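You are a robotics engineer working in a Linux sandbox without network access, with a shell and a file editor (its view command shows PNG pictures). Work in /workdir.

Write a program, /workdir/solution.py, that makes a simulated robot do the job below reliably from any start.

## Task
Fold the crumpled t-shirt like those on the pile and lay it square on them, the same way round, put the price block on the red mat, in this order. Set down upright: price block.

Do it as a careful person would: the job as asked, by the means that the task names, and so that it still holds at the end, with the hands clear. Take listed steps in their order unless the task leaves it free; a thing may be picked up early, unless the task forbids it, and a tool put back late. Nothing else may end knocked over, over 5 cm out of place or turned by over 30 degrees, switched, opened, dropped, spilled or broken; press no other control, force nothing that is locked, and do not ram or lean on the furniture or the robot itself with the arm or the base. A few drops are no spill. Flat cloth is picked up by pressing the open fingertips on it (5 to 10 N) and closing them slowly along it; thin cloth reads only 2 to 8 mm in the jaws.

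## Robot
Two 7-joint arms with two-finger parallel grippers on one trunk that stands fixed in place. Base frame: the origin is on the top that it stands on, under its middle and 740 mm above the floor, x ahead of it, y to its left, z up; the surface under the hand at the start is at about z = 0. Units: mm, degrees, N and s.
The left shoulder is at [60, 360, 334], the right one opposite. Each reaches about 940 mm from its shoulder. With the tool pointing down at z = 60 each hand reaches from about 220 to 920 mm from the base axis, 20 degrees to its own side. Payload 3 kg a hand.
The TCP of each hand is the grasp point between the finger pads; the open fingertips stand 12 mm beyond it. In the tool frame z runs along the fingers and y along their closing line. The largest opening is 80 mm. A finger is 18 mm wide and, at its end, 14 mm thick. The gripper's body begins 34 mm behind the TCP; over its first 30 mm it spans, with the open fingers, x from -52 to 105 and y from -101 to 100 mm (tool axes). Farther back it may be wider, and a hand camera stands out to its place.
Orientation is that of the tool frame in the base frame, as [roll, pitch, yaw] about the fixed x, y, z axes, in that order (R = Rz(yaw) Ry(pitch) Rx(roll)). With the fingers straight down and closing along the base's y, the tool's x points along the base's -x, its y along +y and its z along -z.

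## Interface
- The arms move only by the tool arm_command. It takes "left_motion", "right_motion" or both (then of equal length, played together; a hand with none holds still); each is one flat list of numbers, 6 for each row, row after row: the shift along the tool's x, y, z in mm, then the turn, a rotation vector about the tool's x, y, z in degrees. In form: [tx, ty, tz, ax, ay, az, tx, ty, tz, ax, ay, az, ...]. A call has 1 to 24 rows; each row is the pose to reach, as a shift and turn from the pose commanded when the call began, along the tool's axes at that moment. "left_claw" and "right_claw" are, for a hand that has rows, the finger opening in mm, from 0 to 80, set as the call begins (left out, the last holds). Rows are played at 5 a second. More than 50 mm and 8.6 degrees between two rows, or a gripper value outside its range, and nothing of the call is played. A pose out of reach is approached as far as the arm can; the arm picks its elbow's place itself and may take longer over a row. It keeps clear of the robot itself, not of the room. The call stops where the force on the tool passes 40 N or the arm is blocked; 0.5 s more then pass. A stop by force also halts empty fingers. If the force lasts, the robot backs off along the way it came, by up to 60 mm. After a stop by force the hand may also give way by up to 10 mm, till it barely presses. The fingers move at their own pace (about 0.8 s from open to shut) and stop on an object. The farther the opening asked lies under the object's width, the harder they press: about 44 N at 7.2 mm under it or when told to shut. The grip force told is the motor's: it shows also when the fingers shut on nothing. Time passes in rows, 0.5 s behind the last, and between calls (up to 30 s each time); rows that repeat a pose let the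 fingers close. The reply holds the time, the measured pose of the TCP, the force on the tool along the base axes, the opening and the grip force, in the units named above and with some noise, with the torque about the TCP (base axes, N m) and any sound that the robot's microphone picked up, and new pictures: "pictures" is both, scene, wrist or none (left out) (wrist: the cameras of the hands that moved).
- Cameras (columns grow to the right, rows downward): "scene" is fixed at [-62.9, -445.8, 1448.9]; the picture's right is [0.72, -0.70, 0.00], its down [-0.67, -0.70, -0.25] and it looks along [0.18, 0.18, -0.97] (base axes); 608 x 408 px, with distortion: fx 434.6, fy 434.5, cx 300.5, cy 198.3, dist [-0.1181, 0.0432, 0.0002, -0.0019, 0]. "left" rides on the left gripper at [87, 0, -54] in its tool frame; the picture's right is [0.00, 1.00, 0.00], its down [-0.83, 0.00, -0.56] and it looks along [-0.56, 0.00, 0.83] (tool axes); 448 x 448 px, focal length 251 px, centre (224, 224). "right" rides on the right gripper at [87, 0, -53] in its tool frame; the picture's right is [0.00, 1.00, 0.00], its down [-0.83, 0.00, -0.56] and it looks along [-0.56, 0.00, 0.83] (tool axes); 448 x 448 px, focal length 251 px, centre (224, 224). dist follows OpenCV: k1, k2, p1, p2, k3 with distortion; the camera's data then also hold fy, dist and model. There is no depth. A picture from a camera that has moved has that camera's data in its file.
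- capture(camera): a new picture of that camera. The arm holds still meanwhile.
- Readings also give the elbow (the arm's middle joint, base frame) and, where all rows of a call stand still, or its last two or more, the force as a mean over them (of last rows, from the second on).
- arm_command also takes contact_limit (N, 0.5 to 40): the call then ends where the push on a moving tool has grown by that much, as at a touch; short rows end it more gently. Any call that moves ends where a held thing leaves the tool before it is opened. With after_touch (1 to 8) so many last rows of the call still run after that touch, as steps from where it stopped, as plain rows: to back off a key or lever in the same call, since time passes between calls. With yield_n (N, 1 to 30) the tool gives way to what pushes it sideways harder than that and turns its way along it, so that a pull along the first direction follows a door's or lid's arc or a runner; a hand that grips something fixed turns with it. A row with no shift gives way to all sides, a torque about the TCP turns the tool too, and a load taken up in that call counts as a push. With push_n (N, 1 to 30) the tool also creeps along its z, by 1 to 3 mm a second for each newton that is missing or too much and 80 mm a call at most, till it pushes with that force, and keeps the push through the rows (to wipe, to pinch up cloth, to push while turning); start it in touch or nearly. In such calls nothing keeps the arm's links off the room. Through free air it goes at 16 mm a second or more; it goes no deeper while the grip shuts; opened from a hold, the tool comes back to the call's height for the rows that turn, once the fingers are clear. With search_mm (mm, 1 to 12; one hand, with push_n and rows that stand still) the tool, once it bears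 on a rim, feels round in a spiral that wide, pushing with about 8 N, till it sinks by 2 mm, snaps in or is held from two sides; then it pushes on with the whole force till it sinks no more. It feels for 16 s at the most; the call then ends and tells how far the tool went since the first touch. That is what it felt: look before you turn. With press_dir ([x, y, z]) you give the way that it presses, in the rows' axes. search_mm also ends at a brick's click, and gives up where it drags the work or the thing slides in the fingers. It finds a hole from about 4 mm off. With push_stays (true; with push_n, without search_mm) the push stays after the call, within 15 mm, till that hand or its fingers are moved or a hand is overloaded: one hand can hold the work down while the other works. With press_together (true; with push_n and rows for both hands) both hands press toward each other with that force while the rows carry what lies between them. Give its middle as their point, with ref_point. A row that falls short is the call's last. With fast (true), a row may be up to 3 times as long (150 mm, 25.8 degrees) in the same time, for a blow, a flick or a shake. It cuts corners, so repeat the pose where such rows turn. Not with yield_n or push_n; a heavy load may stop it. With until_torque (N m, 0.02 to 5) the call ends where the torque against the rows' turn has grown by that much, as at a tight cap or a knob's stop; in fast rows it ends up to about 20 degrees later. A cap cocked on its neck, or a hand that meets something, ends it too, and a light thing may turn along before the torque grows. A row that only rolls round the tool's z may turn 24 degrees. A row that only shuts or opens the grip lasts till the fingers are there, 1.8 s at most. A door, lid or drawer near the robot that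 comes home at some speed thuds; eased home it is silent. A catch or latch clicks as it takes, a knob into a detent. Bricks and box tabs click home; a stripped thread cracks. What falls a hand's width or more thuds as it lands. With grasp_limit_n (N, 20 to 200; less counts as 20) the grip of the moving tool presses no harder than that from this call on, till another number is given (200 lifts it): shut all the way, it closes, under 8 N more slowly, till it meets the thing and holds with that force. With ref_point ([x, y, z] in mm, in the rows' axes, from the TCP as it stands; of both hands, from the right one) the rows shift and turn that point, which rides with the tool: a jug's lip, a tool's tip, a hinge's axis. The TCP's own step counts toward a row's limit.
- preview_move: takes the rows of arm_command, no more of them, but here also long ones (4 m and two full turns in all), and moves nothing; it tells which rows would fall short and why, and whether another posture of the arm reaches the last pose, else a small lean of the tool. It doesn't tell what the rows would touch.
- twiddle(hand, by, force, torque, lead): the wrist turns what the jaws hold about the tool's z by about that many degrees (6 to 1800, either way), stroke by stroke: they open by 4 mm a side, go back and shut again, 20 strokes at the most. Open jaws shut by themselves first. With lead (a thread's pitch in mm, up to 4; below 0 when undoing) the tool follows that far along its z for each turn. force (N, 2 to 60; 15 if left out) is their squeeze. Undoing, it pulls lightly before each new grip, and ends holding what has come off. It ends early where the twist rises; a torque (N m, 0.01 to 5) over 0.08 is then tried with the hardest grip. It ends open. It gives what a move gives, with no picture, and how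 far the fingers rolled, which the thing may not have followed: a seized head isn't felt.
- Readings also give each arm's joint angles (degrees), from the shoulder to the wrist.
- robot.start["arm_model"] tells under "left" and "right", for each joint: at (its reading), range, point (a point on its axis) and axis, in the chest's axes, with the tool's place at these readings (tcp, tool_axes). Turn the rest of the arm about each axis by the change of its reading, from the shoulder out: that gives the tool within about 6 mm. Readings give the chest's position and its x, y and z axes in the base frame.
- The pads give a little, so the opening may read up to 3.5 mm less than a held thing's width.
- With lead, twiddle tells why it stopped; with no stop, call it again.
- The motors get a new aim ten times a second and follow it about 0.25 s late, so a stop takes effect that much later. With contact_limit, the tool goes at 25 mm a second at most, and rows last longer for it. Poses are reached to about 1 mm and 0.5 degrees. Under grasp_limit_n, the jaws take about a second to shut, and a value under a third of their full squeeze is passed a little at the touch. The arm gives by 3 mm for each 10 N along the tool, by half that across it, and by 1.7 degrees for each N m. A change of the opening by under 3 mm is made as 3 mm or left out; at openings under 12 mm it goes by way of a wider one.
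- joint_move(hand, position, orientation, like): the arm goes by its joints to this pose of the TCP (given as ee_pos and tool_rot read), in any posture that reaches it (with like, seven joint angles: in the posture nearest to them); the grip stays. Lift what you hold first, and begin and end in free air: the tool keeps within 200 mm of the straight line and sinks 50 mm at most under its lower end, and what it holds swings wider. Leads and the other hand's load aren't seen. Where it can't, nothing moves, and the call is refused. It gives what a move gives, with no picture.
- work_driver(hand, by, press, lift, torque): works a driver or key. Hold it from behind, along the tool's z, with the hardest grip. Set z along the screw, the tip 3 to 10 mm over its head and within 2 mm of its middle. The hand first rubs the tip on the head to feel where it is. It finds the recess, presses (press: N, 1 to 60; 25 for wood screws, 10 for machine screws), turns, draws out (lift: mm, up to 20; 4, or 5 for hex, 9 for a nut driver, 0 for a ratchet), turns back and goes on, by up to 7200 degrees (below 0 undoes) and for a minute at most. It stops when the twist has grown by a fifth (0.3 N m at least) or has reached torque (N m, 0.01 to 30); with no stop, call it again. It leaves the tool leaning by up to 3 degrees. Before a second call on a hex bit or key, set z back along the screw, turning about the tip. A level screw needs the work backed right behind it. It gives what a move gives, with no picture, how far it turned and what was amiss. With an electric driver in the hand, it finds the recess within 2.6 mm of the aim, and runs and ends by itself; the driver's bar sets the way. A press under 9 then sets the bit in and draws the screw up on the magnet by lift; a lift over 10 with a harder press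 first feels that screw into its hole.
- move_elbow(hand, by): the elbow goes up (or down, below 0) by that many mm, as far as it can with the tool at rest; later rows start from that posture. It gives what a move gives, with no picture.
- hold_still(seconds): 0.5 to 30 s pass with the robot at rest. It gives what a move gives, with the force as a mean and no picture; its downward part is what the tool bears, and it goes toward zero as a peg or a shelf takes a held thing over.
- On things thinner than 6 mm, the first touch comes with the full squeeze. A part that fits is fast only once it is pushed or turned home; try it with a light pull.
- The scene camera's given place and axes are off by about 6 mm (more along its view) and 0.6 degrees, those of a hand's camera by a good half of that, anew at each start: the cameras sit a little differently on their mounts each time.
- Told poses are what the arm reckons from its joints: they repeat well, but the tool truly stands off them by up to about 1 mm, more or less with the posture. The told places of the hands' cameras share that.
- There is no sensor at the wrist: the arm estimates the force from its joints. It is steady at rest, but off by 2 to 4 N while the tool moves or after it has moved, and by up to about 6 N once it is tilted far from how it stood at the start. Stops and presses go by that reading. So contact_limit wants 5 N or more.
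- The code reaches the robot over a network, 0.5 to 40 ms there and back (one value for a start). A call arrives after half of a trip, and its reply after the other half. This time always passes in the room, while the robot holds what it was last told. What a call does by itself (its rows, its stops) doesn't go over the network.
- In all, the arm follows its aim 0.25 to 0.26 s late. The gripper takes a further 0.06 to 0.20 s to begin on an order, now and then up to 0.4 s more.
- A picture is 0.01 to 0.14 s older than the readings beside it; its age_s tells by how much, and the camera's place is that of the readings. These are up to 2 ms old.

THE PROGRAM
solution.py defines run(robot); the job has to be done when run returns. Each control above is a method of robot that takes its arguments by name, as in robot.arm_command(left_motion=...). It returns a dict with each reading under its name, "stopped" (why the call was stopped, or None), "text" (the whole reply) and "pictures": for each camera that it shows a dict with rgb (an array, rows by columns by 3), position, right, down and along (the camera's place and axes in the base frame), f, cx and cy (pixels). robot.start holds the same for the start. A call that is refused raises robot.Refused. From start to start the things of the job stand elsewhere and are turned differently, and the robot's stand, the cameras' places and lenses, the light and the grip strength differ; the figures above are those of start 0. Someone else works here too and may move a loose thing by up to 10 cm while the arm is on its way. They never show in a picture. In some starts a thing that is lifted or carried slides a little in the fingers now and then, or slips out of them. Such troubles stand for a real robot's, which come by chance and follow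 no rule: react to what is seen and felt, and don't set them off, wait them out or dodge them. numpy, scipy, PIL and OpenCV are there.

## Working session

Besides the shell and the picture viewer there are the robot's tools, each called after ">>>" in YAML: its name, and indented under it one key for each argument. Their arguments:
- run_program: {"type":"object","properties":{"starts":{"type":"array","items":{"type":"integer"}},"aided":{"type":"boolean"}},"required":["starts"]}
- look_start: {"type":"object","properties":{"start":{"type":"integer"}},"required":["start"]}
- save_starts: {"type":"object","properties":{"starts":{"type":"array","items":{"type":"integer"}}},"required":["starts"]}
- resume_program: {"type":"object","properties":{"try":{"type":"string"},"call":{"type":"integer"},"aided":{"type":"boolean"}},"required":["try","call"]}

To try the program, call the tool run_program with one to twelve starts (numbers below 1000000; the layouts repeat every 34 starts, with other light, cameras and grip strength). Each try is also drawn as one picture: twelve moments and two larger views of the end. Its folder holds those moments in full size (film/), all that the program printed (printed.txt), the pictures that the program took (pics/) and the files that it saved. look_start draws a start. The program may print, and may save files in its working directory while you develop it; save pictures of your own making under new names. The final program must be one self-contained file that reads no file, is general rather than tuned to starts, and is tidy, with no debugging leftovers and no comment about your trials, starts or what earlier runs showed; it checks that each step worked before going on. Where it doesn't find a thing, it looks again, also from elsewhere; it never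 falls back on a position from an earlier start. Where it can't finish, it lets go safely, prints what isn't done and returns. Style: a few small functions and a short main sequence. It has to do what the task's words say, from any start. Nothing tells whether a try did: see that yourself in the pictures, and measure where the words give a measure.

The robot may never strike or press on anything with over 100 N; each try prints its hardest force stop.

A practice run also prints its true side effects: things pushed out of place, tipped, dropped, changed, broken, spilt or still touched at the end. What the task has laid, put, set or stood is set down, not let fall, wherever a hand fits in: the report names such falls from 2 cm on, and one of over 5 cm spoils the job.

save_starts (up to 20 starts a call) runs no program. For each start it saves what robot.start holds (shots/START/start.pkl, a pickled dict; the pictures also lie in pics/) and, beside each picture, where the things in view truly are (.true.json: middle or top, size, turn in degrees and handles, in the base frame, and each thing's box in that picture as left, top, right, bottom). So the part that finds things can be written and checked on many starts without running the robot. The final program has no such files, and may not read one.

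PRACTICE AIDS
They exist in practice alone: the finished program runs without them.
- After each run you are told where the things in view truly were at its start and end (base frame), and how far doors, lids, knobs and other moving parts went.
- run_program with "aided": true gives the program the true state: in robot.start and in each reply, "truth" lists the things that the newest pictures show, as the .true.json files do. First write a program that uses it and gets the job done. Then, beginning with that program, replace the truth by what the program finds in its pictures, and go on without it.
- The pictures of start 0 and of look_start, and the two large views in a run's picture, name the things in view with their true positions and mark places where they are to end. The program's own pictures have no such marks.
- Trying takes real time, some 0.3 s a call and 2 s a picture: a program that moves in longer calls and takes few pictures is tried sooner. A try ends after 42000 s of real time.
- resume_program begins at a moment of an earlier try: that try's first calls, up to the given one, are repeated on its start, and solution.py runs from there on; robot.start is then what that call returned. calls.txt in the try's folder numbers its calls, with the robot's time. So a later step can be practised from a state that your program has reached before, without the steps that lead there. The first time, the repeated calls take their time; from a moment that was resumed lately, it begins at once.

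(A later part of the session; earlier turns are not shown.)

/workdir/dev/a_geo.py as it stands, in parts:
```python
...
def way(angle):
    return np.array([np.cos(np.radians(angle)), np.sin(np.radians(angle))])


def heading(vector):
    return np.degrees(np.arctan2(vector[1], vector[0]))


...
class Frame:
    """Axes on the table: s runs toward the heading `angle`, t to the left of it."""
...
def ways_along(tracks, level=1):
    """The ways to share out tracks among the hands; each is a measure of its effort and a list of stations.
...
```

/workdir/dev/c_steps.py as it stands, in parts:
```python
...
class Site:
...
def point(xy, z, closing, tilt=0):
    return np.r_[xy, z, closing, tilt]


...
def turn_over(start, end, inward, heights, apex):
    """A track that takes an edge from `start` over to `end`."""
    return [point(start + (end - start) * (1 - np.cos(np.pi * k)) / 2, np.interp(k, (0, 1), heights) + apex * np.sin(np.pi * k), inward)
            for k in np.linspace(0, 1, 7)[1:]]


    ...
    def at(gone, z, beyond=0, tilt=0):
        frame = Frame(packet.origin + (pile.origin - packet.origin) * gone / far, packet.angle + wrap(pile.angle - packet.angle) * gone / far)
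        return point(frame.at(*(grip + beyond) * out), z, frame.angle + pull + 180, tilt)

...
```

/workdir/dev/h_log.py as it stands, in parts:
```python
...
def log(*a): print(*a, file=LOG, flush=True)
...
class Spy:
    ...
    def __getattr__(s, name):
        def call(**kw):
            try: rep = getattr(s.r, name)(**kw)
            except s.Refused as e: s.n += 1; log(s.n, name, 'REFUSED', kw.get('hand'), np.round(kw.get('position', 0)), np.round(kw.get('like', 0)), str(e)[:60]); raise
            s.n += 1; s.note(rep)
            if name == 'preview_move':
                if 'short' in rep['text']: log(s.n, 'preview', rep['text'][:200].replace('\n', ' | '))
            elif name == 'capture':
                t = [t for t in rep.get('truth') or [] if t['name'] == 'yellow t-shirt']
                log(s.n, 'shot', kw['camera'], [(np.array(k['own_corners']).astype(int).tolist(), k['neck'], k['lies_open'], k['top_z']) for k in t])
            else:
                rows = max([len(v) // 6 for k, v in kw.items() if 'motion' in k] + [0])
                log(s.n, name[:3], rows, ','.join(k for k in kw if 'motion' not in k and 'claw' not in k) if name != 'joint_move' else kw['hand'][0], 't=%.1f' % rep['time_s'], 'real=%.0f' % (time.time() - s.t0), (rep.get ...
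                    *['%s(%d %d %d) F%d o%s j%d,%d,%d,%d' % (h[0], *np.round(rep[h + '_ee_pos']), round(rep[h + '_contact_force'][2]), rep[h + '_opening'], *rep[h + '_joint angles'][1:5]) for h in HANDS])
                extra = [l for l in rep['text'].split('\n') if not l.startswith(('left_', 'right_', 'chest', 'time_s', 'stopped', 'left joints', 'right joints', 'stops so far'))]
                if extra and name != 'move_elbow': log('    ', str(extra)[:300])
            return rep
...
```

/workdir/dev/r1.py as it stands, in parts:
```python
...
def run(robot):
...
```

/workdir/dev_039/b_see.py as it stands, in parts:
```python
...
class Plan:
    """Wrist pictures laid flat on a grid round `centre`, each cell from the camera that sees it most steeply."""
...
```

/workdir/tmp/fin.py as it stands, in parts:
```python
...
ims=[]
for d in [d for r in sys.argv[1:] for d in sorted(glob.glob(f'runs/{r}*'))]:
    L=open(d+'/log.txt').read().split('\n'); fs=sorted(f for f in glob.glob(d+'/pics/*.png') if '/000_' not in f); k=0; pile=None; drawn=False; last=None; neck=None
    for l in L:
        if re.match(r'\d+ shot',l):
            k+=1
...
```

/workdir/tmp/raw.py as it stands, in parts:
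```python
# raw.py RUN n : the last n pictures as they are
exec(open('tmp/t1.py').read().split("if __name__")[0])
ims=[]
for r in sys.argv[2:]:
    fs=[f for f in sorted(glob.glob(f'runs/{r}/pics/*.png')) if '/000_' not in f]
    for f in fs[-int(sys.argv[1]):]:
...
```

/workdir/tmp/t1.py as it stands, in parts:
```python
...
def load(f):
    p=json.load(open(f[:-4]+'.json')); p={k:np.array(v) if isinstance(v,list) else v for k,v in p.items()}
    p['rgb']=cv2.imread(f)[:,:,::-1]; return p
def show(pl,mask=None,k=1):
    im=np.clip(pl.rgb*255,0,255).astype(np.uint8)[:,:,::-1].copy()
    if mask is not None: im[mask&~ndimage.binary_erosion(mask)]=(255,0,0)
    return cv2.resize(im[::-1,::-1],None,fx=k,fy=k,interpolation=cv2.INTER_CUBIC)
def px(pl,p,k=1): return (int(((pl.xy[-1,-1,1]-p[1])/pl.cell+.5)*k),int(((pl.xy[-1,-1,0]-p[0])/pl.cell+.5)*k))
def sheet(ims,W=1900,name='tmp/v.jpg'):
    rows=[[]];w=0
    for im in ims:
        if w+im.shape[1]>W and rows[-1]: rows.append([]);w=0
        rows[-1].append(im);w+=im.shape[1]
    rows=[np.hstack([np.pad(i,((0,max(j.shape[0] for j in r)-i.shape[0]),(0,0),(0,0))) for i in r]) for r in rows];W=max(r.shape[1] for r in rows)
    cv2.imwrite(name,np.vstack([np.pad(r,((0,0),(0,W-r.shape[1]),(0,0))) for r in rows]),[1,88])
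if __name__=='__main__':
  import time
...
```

View /workdir/tmp/v.jpg

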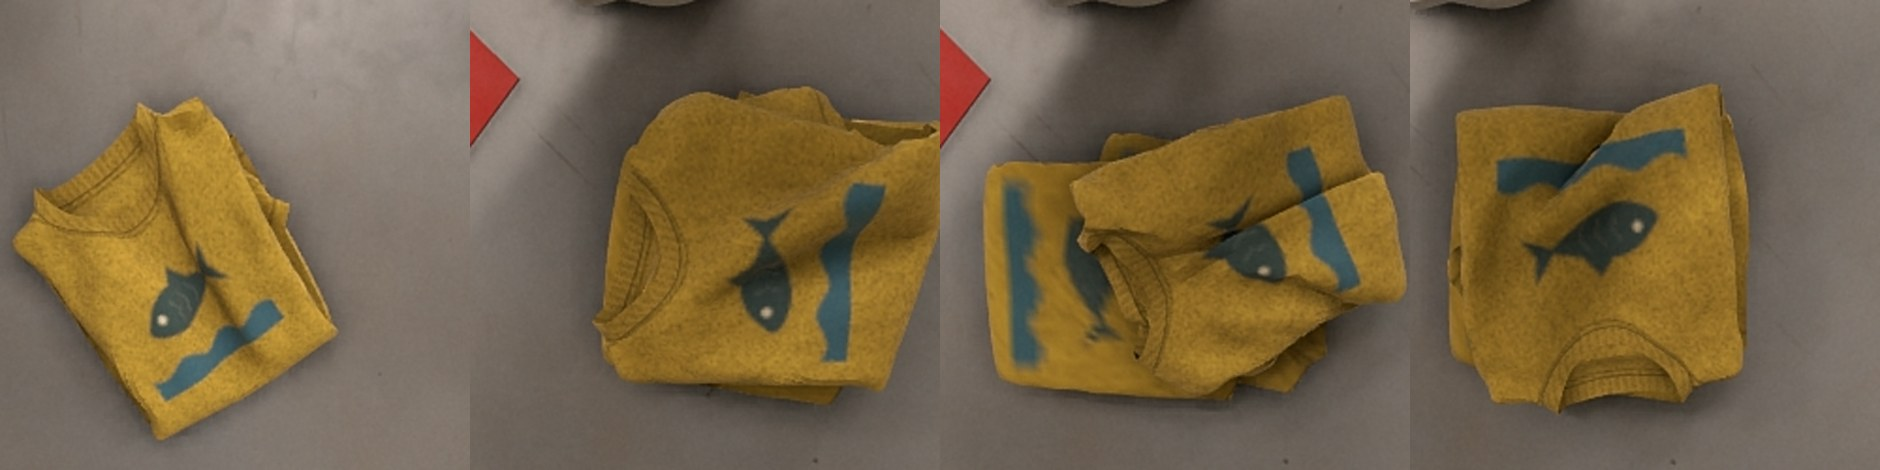

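```bash
cd /workdir && cat > tmp/flat.py <<'E'
# flat.py TAG K run... : the look before each log line that starts with TAG (regex)
exec(open('tmp/t1.py').read().split("if __name__")[0])
import re
ims=[]; K=float(sys.argv[2]); most=int(sys.argv[3])
for d in [d for r in sys.argv[4:] for d in sorted(glob.glob(f'runs/{r}*'))]:
    fs=sorted(f for f in glob.glob(d+'/pics/*.png') if '/000_' not in f); L=open(d+'/log.txt').read().split('\n')
    k=len(fs)-sum(bool(re.match(r'\d+ shot',l)) for l in L); done=set()
    for l in L:
        if re.match(r'\d+ shot',l): k+=1
        elif re.match(sys.argv[1],l) and k not in done and len(done)<most:
            done.add(k); a,b=fs[k-2:k]; P=[load(a),load(b)]; two=a[-8:]!=b[-8:]
            c=np.mean([p['position'][:2] for p in P],0)
            if not two: c=c+35*way(heading(P[0]['down']))
            half=290 if two else 175
            pl=Plan(P,c,half,cell=half/150/K,z=4 if two else 30); im=show(pl)
            for x in range(-300,800,100):
                for y in range(-900,1100,100): cv2.circle(im,px(pl,(x,y)),1,(0,0,255),-1)
            cv2.putText(im,'%s %s %s'%(d[5:8],d[14:],l.strip()[:5]),(4,14),0,.45,(255,255,255),1); ims.append(im)
sheet(ims,1920)
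E
python3 tmp/flat.py '^flat' 0.9 1 042 043 039
```

```text
(no output)
```

View /workdir/tmp/v.jpg

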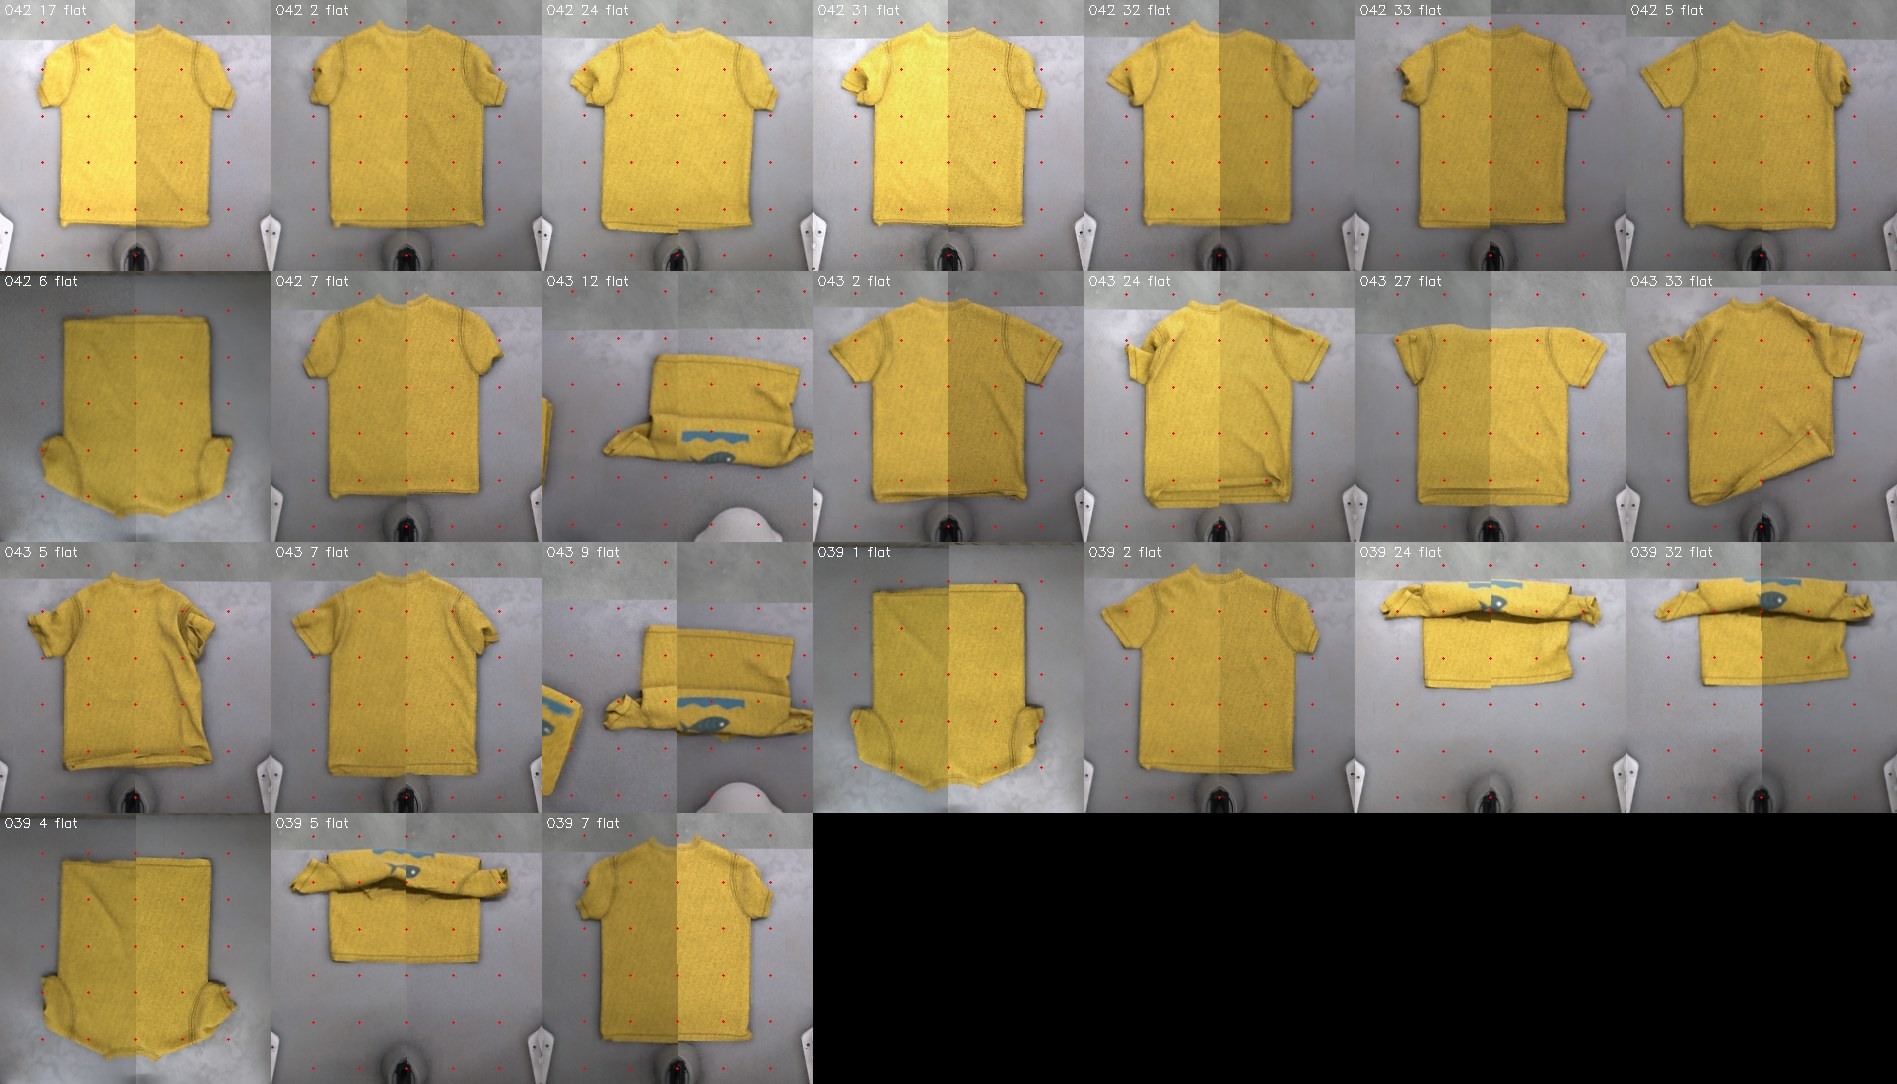

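```bash
cd /workdir && for s in 17 2 24 27 31 32 33 5 7; do echo "$s: $(grep -E '^(FAILED|NOT DONE|hem|flat)|STOP' runs/042_start$s/log.txt | head -5 | sed -E 's/  */ /g' | cut -c1-60 | tr '\n' '|')"; done; awk '/^def open_out/{f=1;print;next} f&&/^def /{exit} f' runs/042_start2/solution.py; grep -A9 -m1 '^hem' runs/043_start33/log.txt | cut -c1-150;  grep -A9 -m1 '^hem' runs/042_start33/log.txt | cut -c1-150
```

```text
17: hem [243. -21.] 3.0 318 0.972|flat [62. 3.] -1.0 321 0.988 438.0|FAILED fold_side the arms cannot reach there|NOT DONE fold_side|FAILED fold_side the arms cannot reach there|
2: 38 arm 6 contact_limit t=72.3 real=1188 STOP row 4 (left han|hem [243. -43.] 3.5 323 0.958|flat [61. 2.] -0.5 326 0.989 440.0|FAILED fold_side the arms cannot reach there|NOT DONE fold_side|
24: hem [234. -22.] 2.5 320 0.971|flat [51. 6.] -1.5 319 0.973 444.0|FAILED fold_side the arms cannot reach there|NOT DONE fold_side|FAILED fold_side the arms cannot reach there|
27: 
31: hem [235. -18.] 1.0 320 0.974|flat [64. 2.] -0.5 323 0.992 436.0|FAILED fold_side the arms cannot reach there|NOT DONE fold_side|FAILED fold_side the arms cannot reach there|
32: hem [237. -28.] 3.0 319 0.983|flat [62. 2.] 1.0 320 0.987 440.0|FAILED fold_side the arms cannot reach there|NOT DONE fold_side|FAILED fold_side the arms cannot reach there|
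33: hem [229. -13.] 1.0 314 0.979|flat [61. -1.] 1.0 316 0.986 436.0|FAILED fold_side the arms cannot reach there|NOT DONE fold_side|FAILED fold_side the arms cannot reach there|
5: 36 arm 6 contact_limit t=61.7 real=1243 STOP row 6 (right ha|hem [254. -26.] 2.0 317 0.978|flat [56. 2.] -0.5 323 0.976 443.0|FAILED fold_side the arms cannot reach there|NOT DONE fold_side|
7: 38 arm 6 contact_limit t=73.6 real=1225 STOP row 6 (left han|hem [232. -30.] 2.5 319 0.973|flat [67. 3.] 1.0 325 0.988 434.0|FAILED fold_side the arms cannot reach there|NOT DONE fold_side|
def open_out(arms, site, points, cuffs):
    """Hang the shirt by its cuffs, pull it wide and lay it down hem first."""
    bench = site.bench
    if np.ptp(bench.of(points)[:, 1]) < 330:
        tips = [tip for _, tip in heap_lobes(arms, points.mean(axis=0))[1]]
        left, right = (min(tips, key=lambda tip: norm(tip - cuff)) for cuff in cuffs)
    else:
        left, right = (points[np.argsort(-side * bench.of(points)[:, 1])[:60]].mean(axis=0) for side in (1, -1))
    if norm(left - right) < 140:
        raise Failed('the cuffs do not both show')
    angle = bench.angle + wrap(heading(left - right) - 90 - bench.angle)
    hang = [(170, 420, 200), (125, 330, 235), (140, 305, 235), (180, 265, 235), (245, 187, 235), (310, 110, 235), (315, 60, 200)]
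    room = max(0, 95 - norm(bench.origin - POLE))
    tracks = [[point(cuff + 4 * side * way(angle + 90), z, angle) for z in (20, 150)]
              + [point(bench.at(room + s, side * t), z, bench.angle) for s, z, t in hang] for cuff, side in ((left, 1), (right, -1))]
    stations = arms.start_on(ways_along(tracks))
    hands = list(stations[0])
    pinch(arms, stations[0], 60)
    arms.move(stations[1:4])
    outward = {h: np.r_[side * way(bench.angle + 90), 0, 0, 0, 0] for h, side in zip(hands, (1, -1))}
    arms.play([{h: pose + outward[h] * by for h, pose in stations[3].items()} for by in range(3, 19, 3)], contact_limit=5)
    check_hold(arms, hands)
    slack = norm(np.subtract(*(arms.pose(hand)[:2] for hand in hands))) / 2 - 235 - 6
    arms.move([{h: pose + outward[h] * slack for h, pose in station.items()} for station in stations[3:]])
    release(arms, hands, 54)


hem [474. -21.] 180.5 318 0.965
  ways [(('r', (-90, 90)), 93, 35), (('r', (90, 90)), 176, 94), (('r', (-90, -90)), 181, 94)]
44 joi 0 l t=73.0 real=676  l(464 120 119) F1 o79.7 j9,-1,143,0 r(258 -150 400) F1 o79.9 j-46,1,147,-4
45 joi 0 r t=75.2 real=681  l(464 120 120) F1 o79.7 j9,-1,143,0 r(458 -162 120) F1 o79.9 j6,-2,148,0
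47 arm 9  t=77.6 real=706  l(465 121 15) F3 o39.6 j27,0,140,0 r(458 -162 15) F3 o39.8 j25,-1,144,0
48 arm 4  t=79.0 real=726  l(444 120 15) F2 o2.9 j25,0,143,0 r(440 -162 15) F4 o2.4 j23,0,147,0
49 arm 14  t=82.3 real=774  l(527 142 430) F1 o2.9 j-8,-2,113,-2 r(527 -141 428) F1 o2.4 j-7,0,113,-2
50 arm 16  t=86.8 real=837  l(82 140 26) F1 o2.9 j9,24,172,-15 r(83 -140 27) F1 o2.4 j9,27,172,-6
51 arm 5  t=88.9 real=862  l(82 138 52) F-2 o35.8 j0,33,173,1 r(84 -139 52) F0 o34.4 j0,35,173,7
52 arm 6  t=90.3 real=880  l(82 138 51) F-1 o79.9 j0,33,173,1 r(83 -138 52) F0 o79.9 j0,35,173,9
hem [229. -13.] 1.0 314 0.979
  ways [(('l', (-90, 90)), 103, 34), (('l', (-90, -90)), 144, 71), (('l', (90, 90)), 145, 72)]
44 joi 0 l t=74.0 real=1301  l(236 126 120) F2 o79.9 j-10,3,166,-7 r(258 -150 400) F1 o79.8 j-45,1,147,-4
45 joi 0 r t=75.8 real=1305  l(236 126 120) F2 o79.9 j-10,3,166,-7 r(240 -153 120) F2 o79.8 j-10,7,166,-9
47 arm 10  t=78.4 real=1335  l(236 126 16) F4 o40.0 j14,-1,163,-32 r(240 -152 17) F4 o39.8 j14,3,163,-41
48 arm 4  t=79.7 real=1361  l(255 126 16) F5 o2.0 j15,-1,161,-32 r(260 -151 17) F5 o2.7 j14,3,161,-41
49 arm 18  t=84.6 real=1441  l(527 138 429) F0 o2.0 j-6,-13,111,-6 r(528 -140 429) F0 o2.7 j-6,-8,110,-6
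50 arm 16  t=89.2 real=1532  l(84 140 26) F0 o2.0 j8,13,173,-8 r(84 -138 25) F2 o2.7 j8,17,172,3
51 arm 5  t=94.1 real=1606  l(84 138 49) F-1 o33.9 j4,-75,174,15 r(85 -139 50) F-1 o35.6 j9,79,173,-19
52 arm 6  t=95.3 real=1609  l(84 138 49) F-1 o79.7 j4,-73,173,16 r(84 -138 51) F0 o79.9 j9,80,173,-18
```

```bash
cd /workdir && cp -r dev dev_043 && cat tmp/k9.py | head -30 | cut -c1-170; cat > tmp/k10.py <<'E'
exec(open('dev/a_geo.py').read()); exec(open('dev/b_see.py').read()); exec(open('dev/c_steps.py').read())
import sys,time
last=[]
def log(*a): last[:]=a
def half(hem):
    inward=hem.angle+180; tr=[]
    for t in (75,-75):
        a,b=hem.at(412-38,t),hem.at(44,t)
        tr.append([point(hem.at(412-13,t),21,inward,3),point(a,24,inward)]+turn_over(a,b,inward,(24,34),135)+[point(b+32*way(inward),42,inward,22)])
    ways_along(tr); return last[1][0]
def over_edge(hem): return max(hem.at(s,t)[0] for s,t in ((412,90),(412,-90),(437,0),(0,94),(0,-94)))
for mid,ang in [((290,0),60),((300,0),70),((320,0),70),((310,0),80),((340,0),80),((290,0),90),((330,0),90),((260,0),90),((300,0),-70),((330,0),50),((350,-255),-35),((335,-250),-35),((345,-270),-45),((340,-250),-25)]:
    hem=Frame(np.array(mid)-218*way(ang),ang); print(mid,ang,hem.origin.round(),round(over_edge(hem)),half(hem))
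E
python3 tmp/k10.py
```

```text
# the whole chain's planning on drawn outlines
exec(open('tmp/k2.py').read().split("def show")[0]); exec(open('tmp/lay.py').read().split("if __name__")[0])
import sys
show=lambda f:'%s %.0f'%(f.origin.round(),f.angle)
class Stop(Exception): pass
class FA:
    def start_on(s,ways):
        if ways:
            w=min(ways,key=lambda x:x[0])[1]; out.append(str([[h[0],*p[[0,1,4,5]].round().astype(int).tolist()] for st in (w[0],w[-1]) for h,p in st.items()]).replace("'"
        raise Stop()
class S: pass
def pts(f,poly,front):
    m=np.zeros((300,300),np.uint8); cv2.fillPoly(m,[np.int32([(t/2+150,s/2+20) for s,t in poly])],1); i,j=np.nonzero(m)
    P=f.origin+np.c_[(i-20)*2,(j-150)*2]@f.axes; return P[P[:,0]<front+12]
def sidep(open_): return [(0,161),(265,161),(270,205),(365,190),(425,65),(437,50)] if open_ else [(0,92),(412,92),(425,65),(437,50)]
poly=lambda l,r: sidep(l)+[(s,-t) for s,t in sidep(r)[::-1]]
for n in map(int,sys.argv[1:]):
    L=LAY[n]; site=S(); P=site.pile=Folded.__new__(Folded); p=L.get('pile') or {10:(255,130,170),23:(215,140,160),25:(190,140,-170)}[n]
    Frame.__init__(P,p[:2],p[2]); P.length,P.width,P.top=225,186,33; site.blocks=[np.array(L['block'][:2])]; F=site.front=L['front']
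    b=site.bench=BENCHES['ABC'.index(L['kind'])]; site.floor=Frame((min(330,F-70),b.at(80)[1]),180*round(b.angle/180)); side=int(np.sign(b.of(P.origin)[1]))
    def go(name,f,*a):
        global out,log
        out=[]; log=lambda *a: out.append(' '.join(map(str,a if a[0]!='  ways' else ['e/w',*a[1][0][1:]])))
        try: f(FA(),*a)
        except Stop: pass
        print(n,name,' | '.join(out).replace('np.float64','')[:230])
    heap_lobes=lambda a,p:(0,[(0,site.floor.at(0,t)) for t in (108,-108)])
    go('open',open_out,site,np.array([site.floor.origin]),[site.floor.at(0,t) for t in (108,-108)])
    go('lay',lay_flat,site,pts(Frame((min(440,F-40),site.floor.origin[1]),180),[(0,160),(150,160),(150,240),(230,240),(230,-240),(150,-240),(150,-160),(0,-160)],F))
    go('side1',fold_side,site,pts(b,poly(1,1),F),b,side,side*86)
(290, 0) 60 [ 181. -189.] 465 (('l', (90, -90)), 76, 15)
(300, 0) 70 [ 225. -205.] 451 (('l', (90, -90)), 84, 25)
(320, 0) 70 [ 245. -205.] 471 (('l', (90, -90)), 78, 20)
(310, 0) 80 [ 272. -215.] 432 (('r', (90, -90)), 90, 22)
(340, 0) 80 [ 302. -215.] 462 (('l', (90, 90)), 88, 18)
(290, 0) 90 [ 290. -218.] 384 (('r', (90, -90)), 94, 23)
(330, 0) 90 [ 330. -218.] 424 (('r', (90, 90)), 92, 20)
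(260, 0) 90 [ 260. -218.] 354 (('r', (90, -90)), 96, 24)
(300, 0) -70 [225. 205.] 451 (('l', (90, -90)), 84, 25)
(330, 0) 50 [ 190. -167.] 524 (('l', (90, -90)), 66, 11)
(350, -255) -35 [ 171. -130.] 561 (('l', (90, -90)), 157, 74)
(335, -250) -35 [ 156. -125.] 546 (('l', (90, -90)), 137, 46)
(345, -270) -45 [ 191. -116.] 546 (('l', (90, -90)), 157, 74)
(340, -250) -25 [ 142. -158.] 554 (('l', (90, -90)), 118, 30)
```

```bash
cd /workdir && sed -i '/^for mid,ang in/,$d' tmp/k10.py && cat >> tmp/k10.py <<'E'
if __name__=='__main__':
  for ang in (-25,-15,0,15,30):
    for y in (-120,-160,-200,-260):
      for oh in (20,45):
        hem=Frame((0,y),ang); hem=Frame((520+oh-over_edge(hem),y),ang)
        print(ang,hem.origin.round(),oh,half(hem)[1:],end=' | ')
      print()
E
python3 tmp/k10.py
```

```text
-25 [ 129. -120.] 20 (109, 28) | -25 [ 154. -120.] 45 (101, 23) | 
-25 [ 129. -160.] 20 (127, 34) | -25 [ 154. -160.] 45 (117, 28) | 
-25 [ 129. -200.] 20 (154, 50) | -25 [ 154. -200.] 45 (165, 74) | 
-25 [ 129. -260.] 20 (174, 74) | -25 [ 154. -260.] 45 (169, 74) | 
-15 [ 118. -120.] 20 (103, 26) | -15 [ 143. -120.] 45 (97, 22) | 
-15 [ 118. -160.] 20 (117, 31) | -15 [ 143. -160.] 45 (106, 26) | 
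-15 [ 118. -200.] 20 (132, 42) | -15 [ 143. -200.] 45 (118, 32) | 
-15 [ 118. -260.] 20 (163, 65) | -15 [ 143. -260.] 45 (141, 43) | 
0 [ 103. -120.] 20 (93, 22) | 0 [ 128. -120.] 45 (88, 20) | 
0 [ 103. -160.] 20 (106, 29) | 0 [ 128. -160.] 45 (100, 24) | 
0 [ 103. -200.] 20 (114, 34) | 0 [ 128. -200.] 45 (109, 29) | 
0 [ 103. -260.] 20 (154, 63) | 0 [ 128. -260.] 45 (136, 48) | 
15 [ 118. -120.] 20 (81, 18) | 15 [ 143. -120.] 45 (76, 16) | 
15 [ 118. -160.] 20 (94, 24) | 15 [ 143. -160.] 45 (86, 20) | 
15 [ 118. -200.] 20 (105, 31) | 15 [ 143. -200.] 45 (99, 27) | 
15 [ 118. -260.] 20 (133, 50) | 15 [ 143. -260.] 45 (105, 34) | 
30 [ 138. -120.] 20 (73, 18) | 30 [ 163. -120.] 45 (69, 17) | 
30 [ 138. -160.] 20 (82, 21) | 30 [ 163. -160.] 45 (80, 22) | 
30 [ 138. -200.] 20 (93, 28) | 30 [ 163. -200.] 45 (85, 22) | 
30 [ 138. -260.] 20 (98, 30) | 30 [ 163. -260.] 45 (90, 24) | 
```

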